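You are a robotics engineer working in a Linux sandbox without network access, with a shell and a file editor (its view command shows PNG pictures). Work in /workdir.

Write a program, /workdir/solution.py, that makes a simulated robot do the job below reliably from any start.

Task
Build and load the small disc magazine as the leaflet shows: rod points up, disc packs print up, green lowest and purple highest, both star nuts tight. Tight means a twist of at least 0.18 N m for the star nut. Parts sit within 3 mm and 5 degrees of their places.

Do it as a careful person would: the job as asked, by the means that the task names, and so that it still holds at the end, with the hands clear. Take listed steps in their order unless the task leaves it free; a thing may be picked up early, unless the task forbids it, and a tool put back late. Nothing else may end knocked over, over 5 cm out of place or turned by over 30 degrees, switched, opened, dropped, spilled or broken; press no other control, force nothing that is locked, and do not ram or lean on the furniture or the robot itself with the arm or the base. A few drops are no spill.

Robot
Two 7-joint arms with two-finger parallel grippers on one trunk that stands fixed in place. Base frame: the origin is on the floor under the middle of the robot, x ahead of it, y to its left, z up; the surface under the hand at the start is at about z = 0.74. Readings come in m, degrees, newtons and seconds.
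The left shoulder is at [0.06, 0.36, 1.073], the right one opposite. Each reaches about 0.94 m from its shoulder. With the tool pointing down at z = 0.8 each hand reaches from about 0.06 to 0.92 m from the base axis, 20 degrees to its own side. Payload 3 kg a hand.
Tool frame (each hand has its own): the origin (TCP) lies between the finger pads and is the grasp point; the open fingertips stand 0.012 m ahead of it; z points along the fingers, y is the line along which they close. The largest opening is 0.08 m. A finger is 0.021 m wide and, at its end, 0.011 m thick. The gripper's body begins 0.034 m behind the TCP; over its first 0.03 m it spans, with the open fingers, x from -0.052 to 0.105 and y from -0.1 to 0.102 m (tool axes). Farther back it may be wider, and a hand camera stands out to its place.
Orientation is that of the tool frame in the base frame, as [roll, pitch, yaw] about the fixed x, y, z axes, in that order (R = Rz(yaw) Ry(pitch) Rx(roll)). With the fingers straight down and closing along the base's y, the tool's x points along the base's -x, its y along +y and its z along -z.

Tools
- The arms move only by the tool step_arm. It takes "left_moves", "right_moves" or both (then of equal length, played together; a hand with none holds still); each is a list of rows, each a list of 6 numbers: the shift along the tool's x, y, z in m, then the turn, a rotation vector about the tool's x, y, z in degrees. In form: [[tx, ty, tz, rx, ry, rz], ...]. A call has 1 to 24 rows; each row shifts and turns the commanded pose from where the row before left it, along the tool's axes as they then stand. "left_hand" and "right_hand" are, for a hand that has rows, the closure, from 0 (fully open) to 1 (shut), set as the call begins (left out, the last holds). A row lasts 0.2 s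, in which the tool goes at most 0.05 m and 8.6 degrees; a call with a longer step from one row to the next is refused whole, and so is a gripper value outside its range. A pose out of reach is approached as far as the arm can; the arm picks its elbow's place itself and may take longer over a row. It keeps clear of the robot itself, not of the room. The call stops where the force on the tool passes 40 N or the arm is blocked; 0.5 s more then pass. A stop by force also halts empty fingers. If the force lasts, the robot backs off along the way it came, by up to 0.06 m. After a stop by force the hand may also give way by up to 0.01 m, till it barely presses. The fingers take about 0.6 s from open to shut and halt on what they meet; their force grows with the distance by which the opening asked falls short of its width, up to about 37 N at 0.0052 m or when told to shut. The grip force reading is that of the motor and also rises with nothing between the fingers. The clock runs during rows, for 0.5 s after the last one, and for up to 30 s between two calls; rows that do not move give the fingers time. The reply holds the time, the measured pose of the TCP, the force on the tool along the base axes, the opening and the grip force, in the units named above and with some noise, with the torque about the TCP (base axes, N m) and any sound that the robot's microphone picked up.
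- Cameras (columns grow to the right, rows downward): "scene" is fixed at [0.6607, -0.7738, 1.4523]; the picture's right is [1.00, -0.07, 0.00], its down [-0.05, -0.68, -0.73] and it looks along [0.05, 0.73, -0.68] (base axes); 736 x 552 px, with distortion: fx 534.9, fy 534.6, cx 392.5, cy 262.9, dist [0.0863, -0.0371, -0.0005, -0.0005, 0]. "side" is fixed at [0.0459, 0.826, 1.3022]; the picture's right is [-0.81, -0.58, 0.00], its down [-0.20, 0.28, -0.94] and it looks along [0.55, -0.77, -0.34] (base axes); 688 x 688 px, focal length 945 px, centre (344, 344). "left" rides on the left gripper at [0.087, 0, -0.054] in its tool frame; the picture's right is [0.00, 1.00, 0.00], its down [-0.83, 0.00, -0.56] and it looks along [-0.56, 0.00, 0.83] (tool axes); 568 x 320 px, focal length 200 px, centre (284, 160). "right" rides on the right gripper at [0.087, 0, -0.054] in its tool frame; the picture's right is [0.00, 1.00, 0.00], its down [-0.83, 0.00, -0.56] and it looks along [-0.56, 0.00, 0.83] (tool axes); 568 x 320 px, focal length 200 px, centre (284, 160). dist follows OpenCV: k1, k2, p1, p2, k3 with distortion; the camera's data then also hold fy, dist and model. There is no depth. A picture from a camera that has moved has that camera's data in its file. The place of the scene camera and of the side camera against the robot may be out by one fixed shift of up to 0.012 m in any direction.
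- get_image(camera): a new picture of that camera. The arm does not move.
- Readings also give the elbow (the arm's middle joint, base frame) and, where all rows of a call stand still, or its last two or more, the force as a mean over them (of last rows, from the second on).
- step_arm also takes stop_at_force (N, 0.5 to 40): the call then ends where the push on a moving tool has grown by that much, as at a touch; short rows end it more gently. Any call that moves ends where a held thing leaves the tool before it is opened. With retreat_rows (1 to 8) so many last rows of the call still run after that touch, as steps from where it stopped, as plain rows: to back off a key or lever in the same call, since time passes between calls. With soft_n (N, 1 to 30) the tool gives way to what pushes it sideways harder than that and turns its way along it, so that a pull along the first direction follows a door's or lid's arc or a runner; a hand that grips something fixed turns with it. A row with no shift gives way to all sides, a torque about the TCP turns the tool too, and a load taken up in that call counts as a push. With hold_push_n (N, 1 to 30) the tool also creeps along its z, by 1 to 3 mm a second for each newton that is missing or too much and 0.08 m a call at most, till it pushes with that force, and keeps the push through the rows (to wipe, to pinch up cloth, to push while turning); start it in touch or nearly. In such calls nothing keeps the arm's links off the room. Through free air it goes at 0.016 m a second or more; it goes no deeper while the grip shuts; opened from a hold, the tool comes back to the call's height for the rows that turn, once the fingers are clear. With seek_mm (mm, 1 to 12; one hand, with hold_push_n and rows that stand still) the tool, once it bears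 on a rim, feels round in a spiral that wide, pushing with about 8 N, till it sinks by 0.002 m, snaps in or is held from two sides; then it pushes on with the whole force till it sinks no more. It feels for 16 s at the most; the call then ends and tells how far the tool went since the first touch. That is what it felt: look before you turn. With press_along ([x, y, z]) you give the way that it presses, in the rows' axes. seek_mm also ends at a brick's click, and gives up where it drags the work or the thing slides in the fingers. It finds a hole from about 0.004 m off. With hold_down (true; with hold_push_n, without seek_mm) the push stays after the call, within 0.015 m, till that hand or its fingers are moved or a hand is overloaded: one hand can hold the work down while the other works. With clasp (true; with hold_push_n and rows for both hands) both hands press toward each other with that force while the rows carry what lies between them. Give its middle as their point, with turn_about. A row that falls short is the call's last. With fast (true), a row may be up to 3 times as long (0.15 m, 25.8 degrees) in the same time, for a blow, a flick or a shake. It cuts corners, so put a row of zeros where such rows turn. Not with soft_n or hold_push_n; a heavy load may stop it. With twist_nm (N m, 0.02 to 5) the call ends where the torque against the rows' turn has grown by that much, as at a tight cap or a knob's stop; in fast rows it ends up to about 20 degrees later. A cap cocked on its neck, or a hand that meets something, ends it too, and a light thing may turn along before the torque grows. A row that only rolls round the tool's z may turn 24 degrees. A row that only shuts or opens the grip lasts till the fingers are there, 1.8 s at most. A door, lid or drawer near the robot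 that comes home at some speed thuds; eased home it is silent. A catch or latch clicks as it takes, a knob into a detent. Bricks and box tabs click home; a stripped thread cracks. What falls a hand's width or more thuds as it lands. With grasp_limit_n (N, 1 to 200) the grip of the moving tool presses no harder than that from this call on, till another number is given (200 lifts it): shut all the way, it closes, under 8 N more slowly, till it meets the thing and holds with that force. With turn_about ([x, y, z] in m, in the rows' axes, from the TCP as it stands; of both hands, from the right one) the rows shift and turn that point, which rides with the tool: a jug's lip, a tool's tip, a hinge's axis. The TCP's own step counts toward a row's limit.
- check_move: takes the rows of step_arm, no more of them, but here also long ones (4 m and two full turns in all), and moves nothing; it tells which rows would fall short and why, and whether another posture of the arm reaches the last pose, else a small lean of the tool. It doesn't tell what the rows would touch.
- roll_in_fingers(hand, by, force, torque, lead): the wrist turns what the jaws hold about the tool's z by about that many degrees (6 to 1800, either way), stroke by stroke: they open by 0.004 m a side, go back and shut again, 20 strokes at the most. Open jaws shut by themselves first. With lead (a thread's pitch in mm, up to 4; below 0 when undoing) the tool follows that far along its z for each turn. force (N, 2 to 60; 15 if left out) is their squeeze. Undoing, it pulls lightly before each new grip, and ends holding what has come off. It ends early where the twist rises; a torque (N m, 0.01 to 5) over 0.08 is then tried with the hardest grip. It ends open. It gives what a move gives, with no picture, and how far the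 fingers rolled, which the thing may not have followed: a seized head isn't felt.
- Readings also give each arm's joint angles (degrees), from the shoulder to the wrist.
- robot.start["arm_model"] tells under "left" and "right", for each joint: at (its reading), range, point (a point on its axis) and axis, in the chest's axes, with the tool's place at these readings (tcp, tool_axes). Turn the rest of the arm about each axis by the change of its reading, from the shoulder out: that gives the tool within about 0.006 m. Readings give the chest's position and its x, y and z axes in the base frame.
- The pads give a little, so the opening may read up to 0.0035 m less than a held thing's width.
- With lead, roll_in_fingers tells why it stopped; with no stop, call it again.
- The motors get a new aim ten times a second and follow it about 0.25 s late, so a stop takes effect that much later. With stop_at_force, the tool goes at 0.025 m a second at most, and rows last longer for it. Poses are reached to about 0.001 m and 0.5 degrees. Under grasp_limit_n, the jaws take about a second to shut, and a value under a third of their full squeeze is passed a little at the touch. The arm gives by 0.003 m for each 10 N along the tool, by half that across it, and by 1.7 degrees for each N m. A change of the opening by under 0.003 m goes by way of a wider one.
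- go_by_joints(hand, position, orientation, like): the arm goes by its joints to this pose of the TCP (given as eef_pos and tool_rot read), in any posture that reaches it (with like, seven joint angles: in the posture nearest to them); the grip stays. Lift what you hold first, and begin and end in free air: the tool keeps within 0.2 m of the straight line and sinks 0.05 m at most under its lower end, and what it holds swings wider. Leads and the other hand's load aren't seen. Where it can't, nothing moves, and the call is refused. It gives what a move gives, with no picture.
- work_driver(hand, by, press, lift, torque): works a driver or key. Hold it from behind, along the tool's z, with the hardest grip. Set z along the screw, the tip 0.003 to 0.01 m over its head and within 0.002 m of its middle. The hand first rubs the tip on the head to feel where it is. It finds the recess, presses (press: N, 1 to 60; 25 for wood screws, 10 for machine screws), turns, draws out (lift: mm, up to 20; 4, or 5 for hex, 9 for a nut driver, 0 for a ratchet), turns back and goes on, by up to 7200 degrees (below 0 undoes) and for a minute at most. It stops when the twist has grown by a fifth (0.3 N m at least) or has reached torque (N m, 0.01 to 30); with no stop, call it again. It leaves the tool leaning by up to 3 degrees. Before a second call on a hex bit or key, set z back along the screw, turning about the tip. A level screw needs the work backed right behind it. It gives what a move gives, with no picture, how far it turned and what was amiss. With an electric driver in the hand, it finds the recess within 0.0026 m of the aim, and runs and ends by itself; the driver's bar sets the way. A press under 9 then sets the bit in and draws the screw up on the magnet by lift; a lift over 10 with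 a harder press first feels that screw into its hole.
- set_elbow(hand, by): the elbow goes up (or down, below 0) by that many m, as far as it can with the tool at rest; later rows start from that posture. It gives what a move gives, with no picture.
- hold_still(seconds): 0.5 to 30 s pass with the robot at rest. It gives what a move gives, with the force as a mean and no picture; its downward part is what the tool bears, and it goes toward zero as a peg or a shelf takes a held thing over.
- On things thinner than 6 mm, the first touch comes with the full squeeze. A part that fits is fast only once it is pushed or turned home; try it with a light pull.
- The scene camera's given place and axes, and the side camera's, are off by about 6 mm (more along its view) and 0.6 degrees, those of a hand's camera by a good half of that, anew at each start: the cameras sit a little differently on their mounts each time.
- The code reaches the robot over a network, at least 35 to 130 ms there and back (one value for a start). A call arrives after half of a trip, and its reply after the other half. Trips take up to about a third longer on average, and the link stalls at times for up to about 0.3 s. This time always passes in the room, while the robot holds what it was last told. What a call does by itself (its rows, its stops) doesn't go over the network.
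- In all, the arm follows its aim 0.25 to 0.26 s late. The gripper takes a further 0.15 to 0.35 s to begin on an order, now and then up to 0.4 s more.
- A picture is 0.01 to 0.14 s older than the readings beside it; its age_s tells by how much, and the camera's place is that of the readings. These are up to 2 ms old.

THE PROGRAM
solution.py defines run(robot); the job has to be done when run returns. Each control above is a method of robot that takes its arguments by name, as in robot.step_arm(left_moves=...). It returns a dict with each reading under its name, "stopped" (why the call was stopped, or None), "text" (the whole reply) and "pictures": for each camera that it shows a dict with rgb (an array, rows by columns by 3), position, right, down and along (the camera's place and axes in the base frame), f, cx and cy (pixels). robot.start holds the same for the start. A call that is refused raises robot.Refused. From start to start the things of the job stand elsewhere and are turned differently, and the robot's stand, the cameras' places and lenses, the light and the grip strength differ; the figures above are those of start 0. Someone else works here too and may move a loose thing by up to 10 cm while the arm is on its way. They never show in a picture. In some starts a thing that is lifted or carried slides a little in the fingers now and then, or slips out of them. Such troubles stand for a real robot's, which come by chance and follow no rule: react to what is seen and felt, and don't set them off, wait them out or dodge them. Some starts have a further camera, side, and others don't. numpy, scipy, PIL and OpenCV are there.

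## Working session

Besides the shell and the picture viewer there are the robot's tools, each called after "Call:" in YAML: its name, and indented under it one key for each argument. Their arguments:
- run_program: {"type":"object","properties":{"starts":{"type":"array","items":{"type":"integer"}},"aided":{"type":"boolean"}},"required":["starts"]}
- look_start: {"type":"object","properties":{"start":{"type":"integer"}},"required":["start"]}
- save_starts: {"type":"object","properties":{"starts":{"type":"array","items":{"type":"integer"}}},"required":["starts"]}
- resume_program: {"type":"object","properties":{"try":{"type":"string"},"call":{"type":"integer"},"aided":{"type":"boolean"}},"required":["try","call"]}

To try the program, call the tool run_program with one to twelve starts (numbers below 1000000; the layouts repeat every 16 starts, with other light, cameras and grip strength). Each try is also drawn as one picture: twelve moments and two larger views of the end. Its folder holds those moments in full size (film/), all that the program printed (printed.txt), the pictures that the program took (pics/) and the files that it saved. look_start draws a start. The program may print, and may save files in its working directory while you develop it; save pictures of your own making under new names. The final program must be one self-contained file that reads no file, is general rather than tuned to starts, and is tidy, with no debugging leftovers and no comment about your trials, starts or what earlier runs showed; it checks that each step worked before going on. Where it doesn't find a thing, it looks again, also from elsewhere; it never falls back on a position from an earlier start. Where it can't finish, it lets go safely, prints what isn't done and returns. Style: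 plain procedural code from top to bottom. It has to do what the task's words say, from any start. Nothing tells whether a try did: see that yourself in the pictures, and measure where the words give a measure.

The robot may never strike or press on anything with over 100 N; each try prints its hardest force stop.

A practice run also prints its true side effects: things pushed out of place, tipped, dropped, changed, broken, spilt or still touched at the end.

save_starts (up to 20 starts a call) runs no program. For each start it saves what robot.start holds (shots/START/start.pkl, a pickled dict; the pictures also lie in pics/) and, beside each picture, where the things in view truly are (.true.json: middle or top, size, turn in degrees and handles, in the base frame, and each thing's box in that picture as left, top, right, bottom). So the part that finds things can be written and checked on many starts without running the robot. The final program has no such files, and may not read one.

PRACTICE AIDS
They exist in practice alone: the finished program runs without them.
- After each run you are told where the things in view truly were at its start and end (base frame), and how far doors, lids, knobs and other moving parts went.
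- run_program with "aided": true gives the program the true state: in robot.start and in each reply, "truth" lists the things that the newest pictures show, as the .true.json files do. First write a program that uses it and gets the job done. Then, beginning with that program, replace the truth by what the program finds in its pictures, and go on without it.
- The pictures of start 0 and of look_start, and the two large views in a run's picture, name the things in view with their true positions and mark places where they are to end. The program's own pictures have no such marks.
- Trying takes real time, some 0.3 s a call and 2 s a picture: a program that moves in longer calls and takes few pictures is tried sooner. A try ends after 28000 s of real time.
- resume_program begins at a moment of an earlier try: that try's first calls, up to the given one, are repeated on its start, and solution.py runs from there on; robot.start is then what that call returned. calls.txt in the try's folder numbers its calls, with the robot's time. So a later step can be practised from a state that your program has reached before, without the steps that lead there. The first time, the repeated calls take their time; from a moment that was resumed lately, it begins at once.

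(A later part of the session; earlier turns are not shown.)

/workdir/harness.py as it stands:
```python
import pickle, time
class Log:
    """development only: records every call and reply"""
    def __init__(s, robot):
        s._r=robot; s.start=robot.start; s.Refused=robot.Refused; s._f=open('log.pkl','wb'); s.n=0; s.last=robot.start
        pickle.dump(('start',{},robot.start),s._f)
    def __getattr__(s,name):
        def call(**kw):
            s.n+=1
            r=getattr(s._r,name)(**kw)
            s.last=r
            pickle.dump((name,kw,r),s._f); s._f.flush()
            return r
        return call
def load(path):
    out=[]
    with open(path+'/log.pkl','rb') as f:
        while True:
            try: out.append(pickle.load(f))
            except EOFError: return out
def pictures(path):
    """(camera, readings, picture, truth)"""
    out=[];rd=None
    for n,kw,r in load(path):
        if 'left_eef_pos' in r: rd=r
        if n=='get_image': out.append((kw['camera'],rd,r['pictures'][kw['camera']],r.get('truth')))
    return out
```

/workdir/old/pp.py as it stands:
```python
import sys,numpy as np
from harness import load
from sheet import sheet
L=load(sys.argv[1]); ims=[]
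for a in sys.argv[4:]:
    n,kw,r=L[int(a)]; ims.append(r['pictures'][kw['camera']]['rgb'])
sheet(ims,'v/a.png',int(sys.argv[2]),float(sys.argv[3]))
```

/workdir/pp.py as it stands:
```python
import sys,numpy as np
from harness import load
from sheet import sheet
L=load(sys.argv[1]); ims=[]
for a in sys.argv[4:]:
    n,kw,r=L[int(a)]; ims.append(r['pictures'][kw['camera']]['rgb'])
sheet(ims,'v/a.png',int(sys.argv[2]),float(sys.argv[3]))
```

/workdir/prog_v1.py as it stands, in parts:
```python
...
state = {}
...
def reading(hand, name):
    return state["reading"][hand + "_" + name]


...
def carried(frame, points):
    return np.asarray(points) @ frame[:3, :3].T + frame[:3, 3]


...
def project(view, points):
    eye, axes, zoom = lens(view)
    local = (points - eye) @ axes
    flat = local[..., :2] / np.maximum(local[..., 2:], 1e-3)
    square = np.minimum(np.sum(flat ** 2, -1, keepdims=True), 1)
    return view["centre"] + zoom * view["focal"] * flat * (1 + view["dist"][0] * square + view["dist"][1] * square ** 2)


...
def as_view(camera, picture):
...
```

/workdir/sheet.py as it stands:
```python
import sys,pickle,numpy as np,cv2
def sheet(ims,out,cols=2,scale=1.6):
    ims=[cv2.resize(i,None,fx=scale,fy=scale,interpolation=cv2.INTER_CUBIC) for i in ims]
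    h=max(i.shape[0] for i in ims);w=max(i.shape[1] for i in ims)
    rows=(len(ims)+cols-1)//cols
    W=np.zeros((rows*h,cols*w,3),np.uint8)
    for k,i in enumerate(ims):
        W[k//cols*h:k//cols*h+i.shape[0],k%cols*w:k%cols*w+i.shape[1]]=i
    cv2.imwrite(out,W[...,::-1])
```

```bash
cd /workdir; grep -v DBG runs/019_start19/dbg.txt | cut -c1-220; python - <<'E'
from harness import load
L=load('/workdir/runs/019_start19'); print([(i,kw['camera']) for i,(n,kw,r) in enumerate(L) if n=='get_image' and i>38])
E
```

```text
 left err [-0.4  2.7 -1.2] [ 0.2 -0.1 -0.1] [-9.3, 2.9, 8.5, 125.0, 69.0, 75.6, -125.2] [0.158, 0.3655, 1.3855] 
yaw0 right err [-4.8  0.4 -0.3] [-0.1 -0.3 -0.1] [-4.1, 12.7, 34.0, 112.5, -8.5, 56.9, 33.9] [0.2003, -0.3232, 1.3674] 
yaw-45 right err [ 0.4 -1.4  1.1] [0.  0.  0.3] [0.7, 11.3, 29.0, 113.7, -6.6, 56.6, 78.1] [0.1902, -0.318, 1.3692] 
yaw-90 right err [-0.5 -0.9 -0.2] [ 0.2 -0.  -0.4] [23.7, 10.0, 4.8, 113.4, -0.9, 56.8, 118.5] [0.1829, -0.2997, 1.3712] 
yaw45 right err [-1.3 -0.8  0.4] [0.1 0.2 0.4] [14.1, 10.8, 14.9, 112.9, -3.5, 56.9, -14.0] [0.1889, -0.3089, 1.3691] 
yaw90 right err [0.2 0.4 0.2] [ 0.1 -0.2 -0.1] [10.6, 10.5, 18.5, 113.5, -3.8, 56.5, -59.1] [0.1864, -0.3088, 1.3678] 
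yaw135 right err [-0.8  0.4  0.2] [ 0.  -0.1 -0. ] [7.2, 10.8, 22.2, 113.4, -4.7, 56.7, -103.5] [0.1907, -0.3114, 1.3692] 
yaw180 right err [0.1 0.7 0.4] [-0.  0. -0.] [3.5, 11.2, 26.0, 113.3, -5.8, 56.7, -147.7] [0.1928, -0.3169, 1.3698] 
 right err [-0.4 -0.6 -0.6] [ 0.2  0.1 -0.1] [31.1, 24.2, -10.1, 113.8, -26.9, 16.2, 26.9] [0.24, -0.2695, 1.3278] 
 right err [1.9 0.3 1.4] [-0.3 -0.1  0.1] [8.9, -17.4, -16.1, 140.3, -5.3, 56.5, -3.5] [0.0474, -0.3847, 1.3974] 
 left err [ 0.6  1.4 -1. ] [-0.   0.2 -0.1] [-8.7, 28.2, 32.4, 110.5, -58.9, 27.1, 46.5] [0.2747, 0.3509, 1.3169] 
 right err [-0.1 -2.3 -0.3] [-0.   0.2 -0.3] [27.3, 3.0, -28.5, 125.2, 70.1, 76.6, -125.9] [0.1544, -0.3557, 1.3848] 
 right err [ 1.   0.2 -0.5] [ 0.1  0.2 -0. ] [9.9, -17.3, -16.9, 139.7, -6.0, 57.1, -3.0] [0.0447, -0.3889, 1.3969] 
tilt 45 twist -90 left err [0.1 0.8 0.6] [-0.1 -0.1 -0. ] [-40.1, 65.2, 78.9, 108.9, -35.6, 35.3, -48.0] [0.3364, 0.4834, 1.1895] 
tilt 65 twist -90 left err [-0.6  0.8  0.4] [ 0.  -0.  -0.1] [-44.7, 82.1, 82.6, 112.6, -33.2, 26.7, -59.2] [0.3406, 0.5198, 1.1079] 
tilt 90 twist -90 left err [ 0.6 -0.3 -0.3] [ 0.1 -0.2  0.3] [-47.2, 99.5, 85.6, 114.6, -10.2, 22.4, -90.5] [0.331, 0.5317, 1.0133] 
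tilt 105 twist -90 left err [-0.4  0.3  0.8] [-0.   0.3 -0.3] [-46.3, 98.8, 84.9, 111.6, 25.0, 28.9, -121.9] [0.3345, 0.5294, 1.0183] 
tilt 90 twist 0 left err [ 0.   0.  -0.7] [ 0.2 -0.2  0.3] [-40.2, 63.8, 72.4, 110.4, 58.1, 36.5, -43.9] [0.337, 0.4915, 1.1897] 
tilt 105 twist 0 left err [ 0.2 -0.4 -0.6] [-0.1  0.2 -0.4] [-41.3, 75.0, 73.4, 108.0, 59.9, 44.1, -51.1] [0.3472, 0.5057, 1.1333] 
tilt 65 twist 0 left err [0.5 0.1 0.3] [0.1 0.2 0.1] [-31.8, 42.8, 63.7, 111.2, 48.5, 32.3, -23.0] [0.3049, 0.4237, 1.2792] 
tilt 45 twist 0 left err [-0.9  0.3 -0.3] [ 0.   0.  -0.3] [-18.2, 30.4, 49.4, 109.1, 33.0, 34.8, -1.7] [0.2778, 0.3635, 1.3179] 
tilt 65 twist 90 left err [1.  0.6 1.4] [ 0.2 -0.2 -0.1] [-19.4, 32.3, 47.8, 109.5, 64.4, 41.0, 59.8] [0.2857, 0.3765, 1.3124] 
tilt 90 twist 90 left err [ 0.4 -0.2 -1.9] [-0.1  0.1  0.4] [-29.7, 46.4, 55.8, 108.6, 77.4, 52.3, 39.5] [0.319, 0.4316, 1.2561] 
 left err [ 0.2 -0.7 -0.6] [-0.   0.1  0.2] [-54.3, -23.1, 44.1, 139.1, 18.5, 59.3, -22.4] [0.067, 0.2679, 1.3881] 
ring right err [0.9 0.2 0.5] [ 0.1  0.1 -0.3] [-41.4, 61.4, 72.7, 114.0, 62.1, 36.4, -137.1] [0.3288, -0.49, 1.2055] 
ring left err [-1.8 -0.9  0.5] [ 0.  -0.3 -0.2] [-35.1, 37.5, 50.9, 116.2, 79.8, 62.1, -51.7] [0.2899, 0.4431, 1.2897] 
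ring left err [-0.8  2.3 -3.1] [-0.6 -0.   0.5] [-31.0, 39.2, 51.4, 114.4, 81.3, 58.3, -52.8] [0.2998, 0.4271, 1.286] 
ring left err [ 1.8 -2.3  2. ] [ 0.5  0.2 -0.2] [-39.0, 36.8, 51.2, 117.7, 77.5, 65.0, -51.2] [0.2793, 0.4566, 1.2949] 
 left err [-0.5  0.3  2.3] [ 0.2 -0.1 -0.2] [-55.1, -22.9, 44.9, 139.3, 19.0, 58.7, -22.4] [0.0673, 0.2711, 1.3871] 
 right err [-0.6 -0.3  0.3] [ 0.  -0.1  0.2] [10.6, 52.1, 9.5, 68.0, -23.6, 38.3, -147.3] [0.3491, -0.289, 1.2032] 
plate right err [-0.6  1.4 -0.7] [-0.3 -0.  -0.1] [-19.1, 35.2, 41.4, 112.4, 88.9, 62.6, -143.4] [0.298, -0.3865, 1.2955] 
plate left err [-1.   1.4  0.1] [ 0.  -0.1 -0.2] [-35.5, 38.1, 51.3, 116.2, 79.2, 61.7, -51.8] [0.2901, 0.4433, 1.2883] 
plate left err [0.9 0.1 1. ] [0.1 0.2 0.4] [-31.4, 39.7, 52.3, 114.4, 81.4, 58.2, -52.9] [0.3005, 0.4281, 1.2841] 
plate left err [ 0.9 -0.9 -1.6] [-0.1 -0.1 -0.2] [-38.6, 36.0, 50.3, 117.7, 77.6, 65.1, -51.1] [0.28, 0.4536, 1.2968] 
 left err [-1.1 -0.3  0.6] [ 0.1  0.2 -0. ] [-55.9, -23.0, 45.5, 138.8, 19.0, 59.5, -22.7] [0.0682, 0.2679, 1.3846] 
 right err [-0.1 -0.3 -0.4] [ 0.1 -0.3  0.3] [30.1, 26.9, 2.4, 102.0, -26.9, 63.7, -52.4] [0.2467, -0.2491, 1.3144] 
nut 1 right err [ 1.2 -0.5 -0.9] [-0.  -0.1  0.4] [4.6, 28.9, 13.7, 112.4, 99.1, 74.7, -142.4] [0.2784, -0.3231, 1.3117] 
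nut 1 left err [-0.2 -1.1 -0.7] [-0.3 -0.1 -0. ] [-36.0, 37.7, 51.8, 116.5, 79.0, 61.5, -51.6] [0.2837, 0.4441, 1.2906] 
nut 1 left err [-0.6  0.8  1.6] [ 0.3 -0.  -0.1] [-31.4, 40.3, 52.5, 114.1, 81.4, 57.9, -52.6] [0.3021, 0.4294, 1.2821] 
nut 1 left err [0.3 0.3 0.3] [ 0.3 -0.  -0.1] [-38.6, 36.8, 50.6, 117.5, 77.5, 65.0, -51.4] [0.2812, 0.4519, 1.2967] 
 left err [-0.5  0.2 -1.8] [-0.2  0.  -0. ] [-55.5, -23.5, 45.1, 138.9, 19.0, 59.5, -22.7] [0.0669, 0.2679, 1.3862] 
 right err [-2.1  0.7 -1.2] [ 0.   0.1 -0.1] [8.7, 8.6, -12.5, 130.3, 2.6, 41.3, -45.7] [0.1877, -0.3599, 1.3739] 
green right err [-2.2 -1.5  1.3] [ 0.2 -0.  -0. ] [-5.3, 30.4, 25.3, 112.1, 95.7, 69.7, -143.0] [0.2864, -0.3445, 1.3063] 
green left err [ 0.3 -1.9  1.4] [ 0.1 -0.1  0. ] [-35.2, 37.2, 51.0, 116.5, 79.9, 62.2, -51.9] [0.2882, 0.4433, 1.2937] 
green left err [ 0.1  0.  -0.2] [ 0.1 -0.1  0. ] [-31.0, 39.3, 51.7, 114.4, 82.0, 58.5, -52.7] [0.299, 0.4288, 1.2829] 
green left err [-0.4  0.8 -0.8] [0.  0.2 0.1] [-38.6, 36.9, 50.5, 117.2, 76.9, 64.9, -51.2] [0.2793, 0.4561, 1.297] 
 left err [-1.  -0.6 -1. ] [-0.2 -0.   0. ] [-53.9, -22.8, 43.9, 139.0, 18.0, 59.1, -21.7] [0.0648, 0.2716, 1.3874] 
 right err [-0.5 -0.4  0.2] [ 0.2 -0.1 -0.1] [19.0, 17.2, -3.5, 118.4, 1.8, 44.2, -45.7] [0.2249, -0.3093, 1.3519] 
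cylinder right err [-1.1  0.4 -0.8] [-0.2  0.   0.2] [-43.6, 66.9, 76.2, 114.9, 54.6, 32.3, -132.7] [0.3303, -0.5104, 1.1777] 
cylinder left err [ 0.2  1.5 -1.1] [ 0.  -0.2 -0. ] [-34.9, 37.2, 50.3, 116.6, 80.0, 62.5, -52.2] [0.2858, 0.4412, 1.2918] 
cylinder left err [-0.4 -2.5  0.2] [0.  0.2 0. ] [-30.6, 38.9, 51.3, 114.2, 81.9, 59.0, -52.2] [0.2985, 0.4261, 1.2896] 
cylinder left err [0.9 2.9 0.4] [ 0.   0.1 -0. ] [-37.2, 36.1, 49.0, 117.4, 78.1, 65.7, -51.7] [0.2807, 0.4486, 1.298] 
 left err [-0.2  0.2 -1.5] [ 0.3 -0.  -0.2] [-54.0, -22.9, 43.6, 139.0, 18.5, 59.4, -22.1] [0.0673, 0.2725, 1.3853] 
 right err [-0.8 -2.  -0.6] [0.1 0.  0.1] [28.4, 52.5, 17.5, 69.0, 12.7, 39.6, -56.5] [0.313, -0.1948, 1.2027] 
[(40, 'right'), (44, 'left'), (46, 'left'), (48, 'left'), (50, 'left'), (52, 'left'), (54, 'left'), (56, 'left'), (59, 'left'), (60, 'scene'), (65, 'right'), (66, 'scene'), (82, 'right'), (85, 'right'), (95, 'left'), (97, 'left'), (111, 'right'), (116, 'right'), (126, 'left'), (128, 'left'), (142, 'right'), (145, 'right'), (156, 'left'), (158, 'left'), (170, 'right'), (173, 'right'), (183, 'left'), (185, 'left'), (197, 'right'), (200, 'right'), (213, 'left'), (215, 'left')]
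```

```bash
cd /workdir && cat > handviz.py <<'E'
import sys,pickle,numpy as np,cv2
from harness import load
from sheet import sheet
import prog_v1 as P
from scipy.spatial.transform import Rotation as R
L=load('runs/019_start19')
class Rb: start=L[0][2]
P.state.update(robot=Rb,mounts=pickle.load(open('runs/019_start19/mounts.pkl','rb')))
def at(i):
    P.state['reading']=[r for n,kw,r in L[:i] if 'left_eef_pos' in r][-1]
    c=L[i][1]['camera']; pic=L[i][2]['pictures'][c]
    return P.as_view(c,pic),pic['rgb']
def cur(h):
    f=np.eye(4); f[:3,3]=P.reading(h,'eef_pos'); f[:3,:3]=R.from_euler('xyz',P.reading(h,'tool_rot'),degrees=True).as_matrix(); return f
def draw(i,h,balls,S=3,crop=None):
    v,rgb=at(i); im=cv2.resize(rgb,None,fx=S,fy=S,interpolation=cv2.INTER_CUBIC)
    pts=P.carried(cur(h),balls[:,:3]); px=P.project(v,pts); d=(pts-v['position'])@v['axes'][:,2]
    m=np.zeros(im.shape[:2],np.uint8)
    for p,r,z in zip(px,balls[:,3],d): cv2.circle(m,tuple(np.int32((p+.5)*S)),int(r*v['focal'][0]/z*S),1,-1)
    cs,_=cv2.findContours(m,cv2.RETR_LIST,cv2.CHAIN_APPROX_NONE); cv2.drawContours(im,cs,-1,(255,0,0),1)
    if crop: im=im[:,crop[0]*S:crop[1]*S]
    return im
if __name__=='__main__':
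    sheet([draw(i,'right',P.BODY,2,(150,420)) for i in (44,46,48,50,52,54,56,59)],'v/a.png',4,0.9)
    sheet([at(i)[1][60:290,150:420] for i in (95,97,126,128,156,158,183,185,213,215)],'v/b.png',4,1.6)
E
python handviz.py
```

```text
(no output)
```

View /workdir/v/a.png

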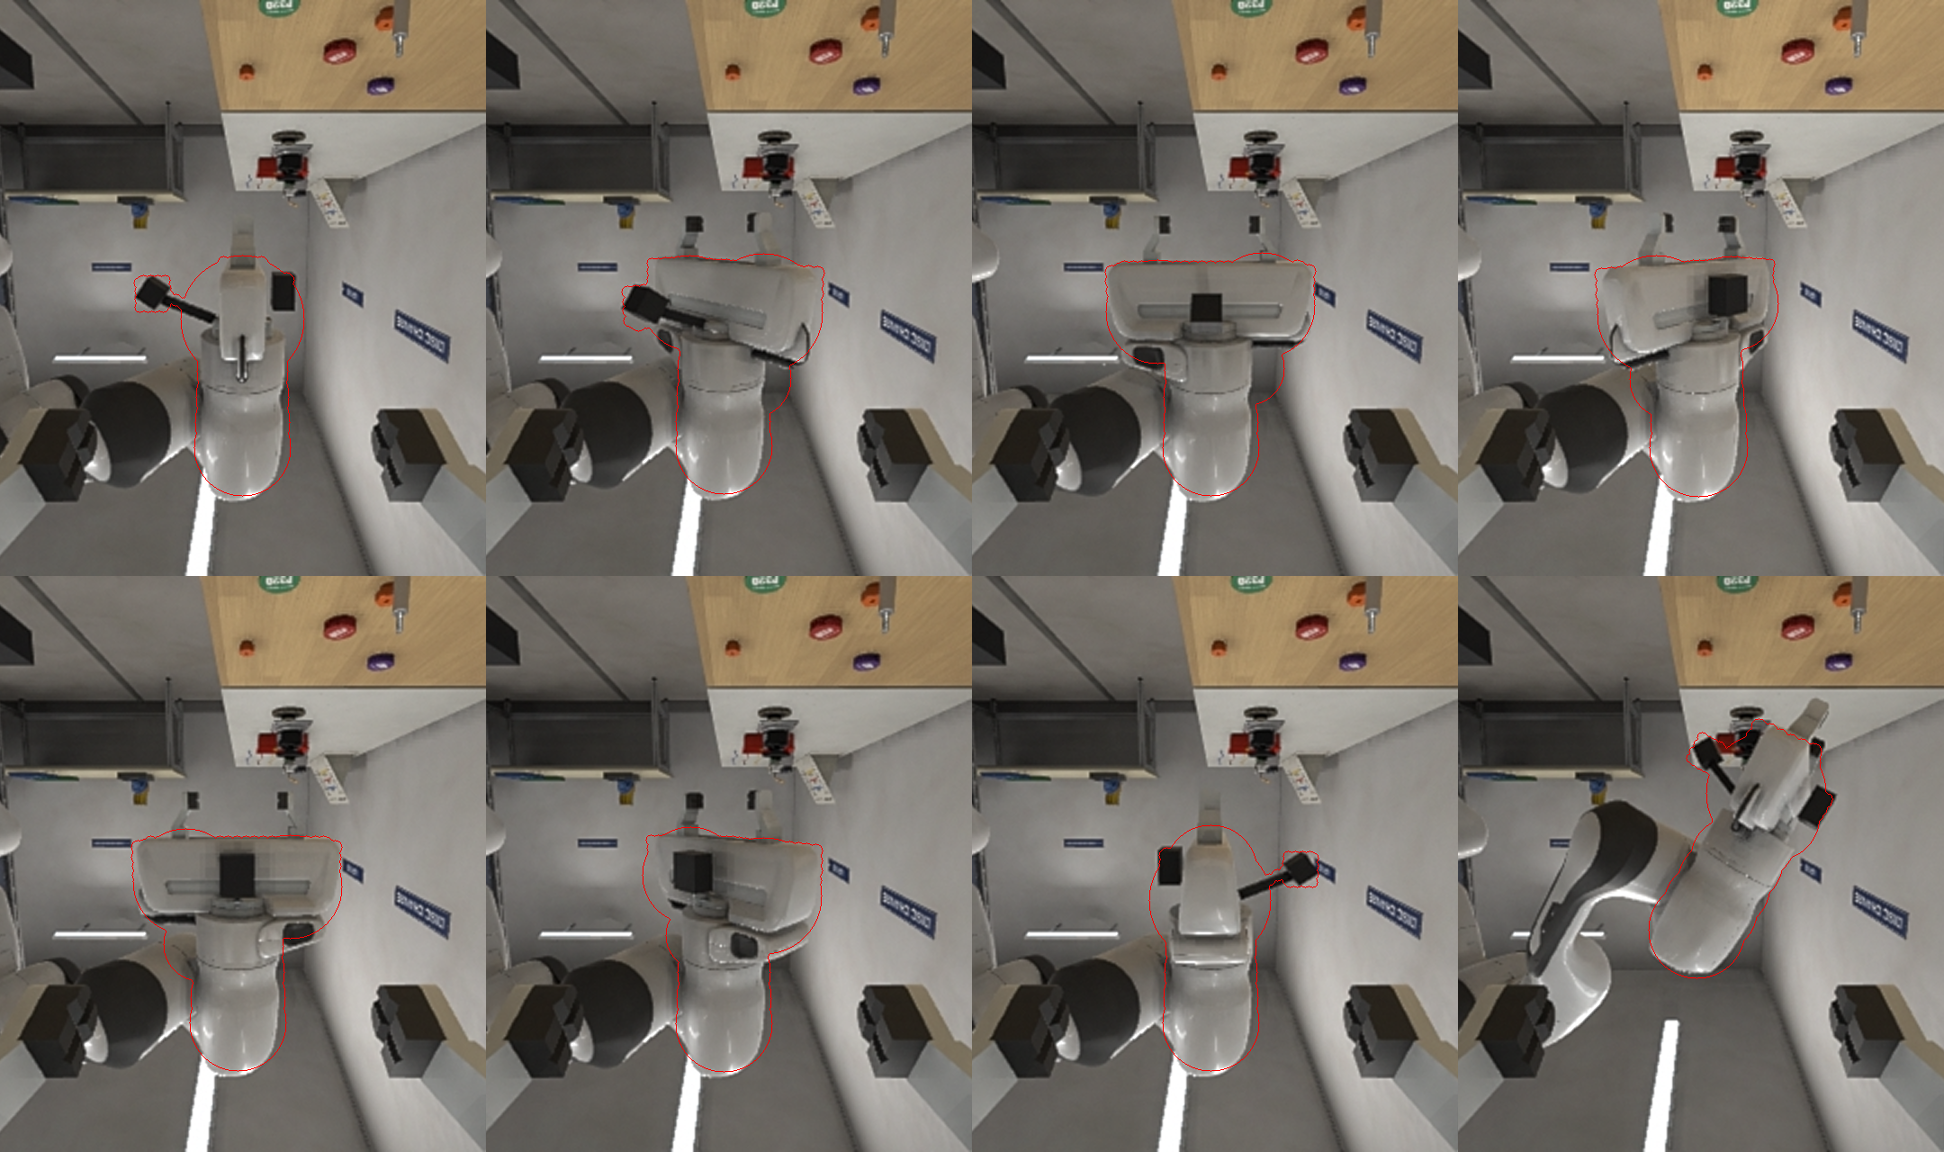

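View /workdir/v/b.png

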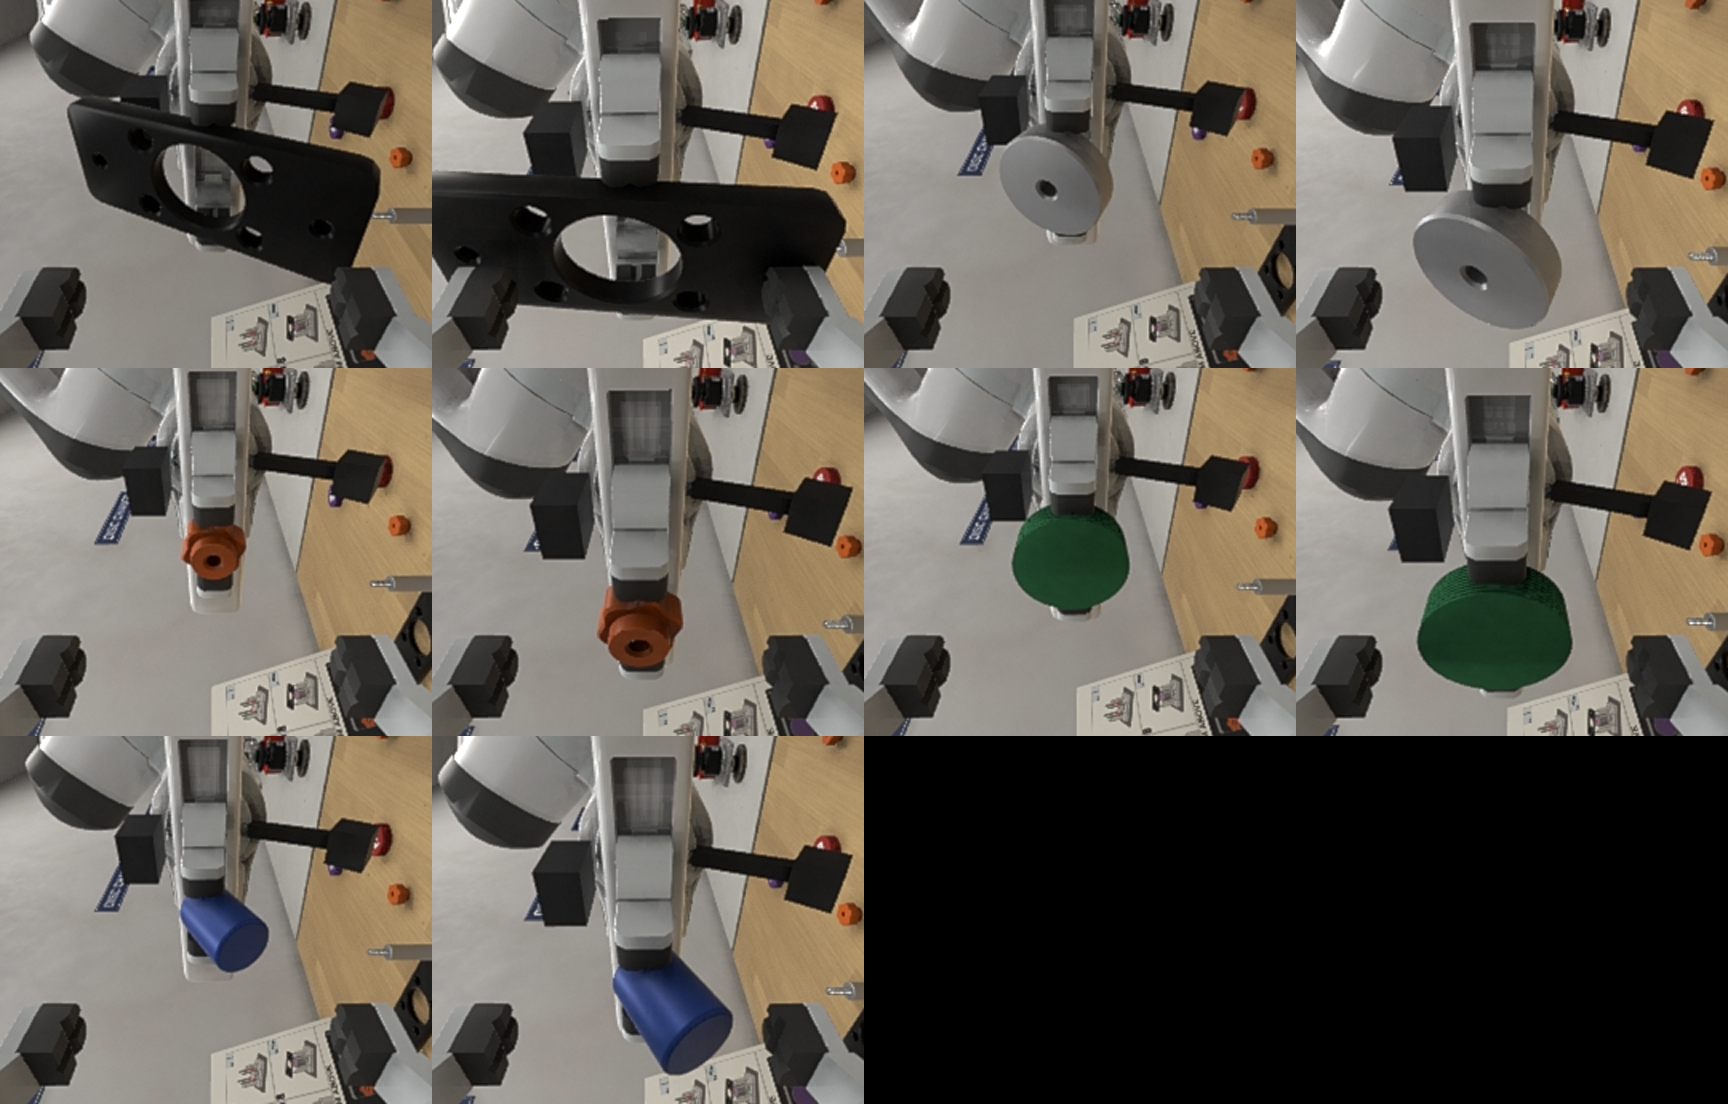

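```bash
cd /workdir && python pp.py runs/019_start19 2 1.2 59 65 60 66
```

```text
(no output)
```

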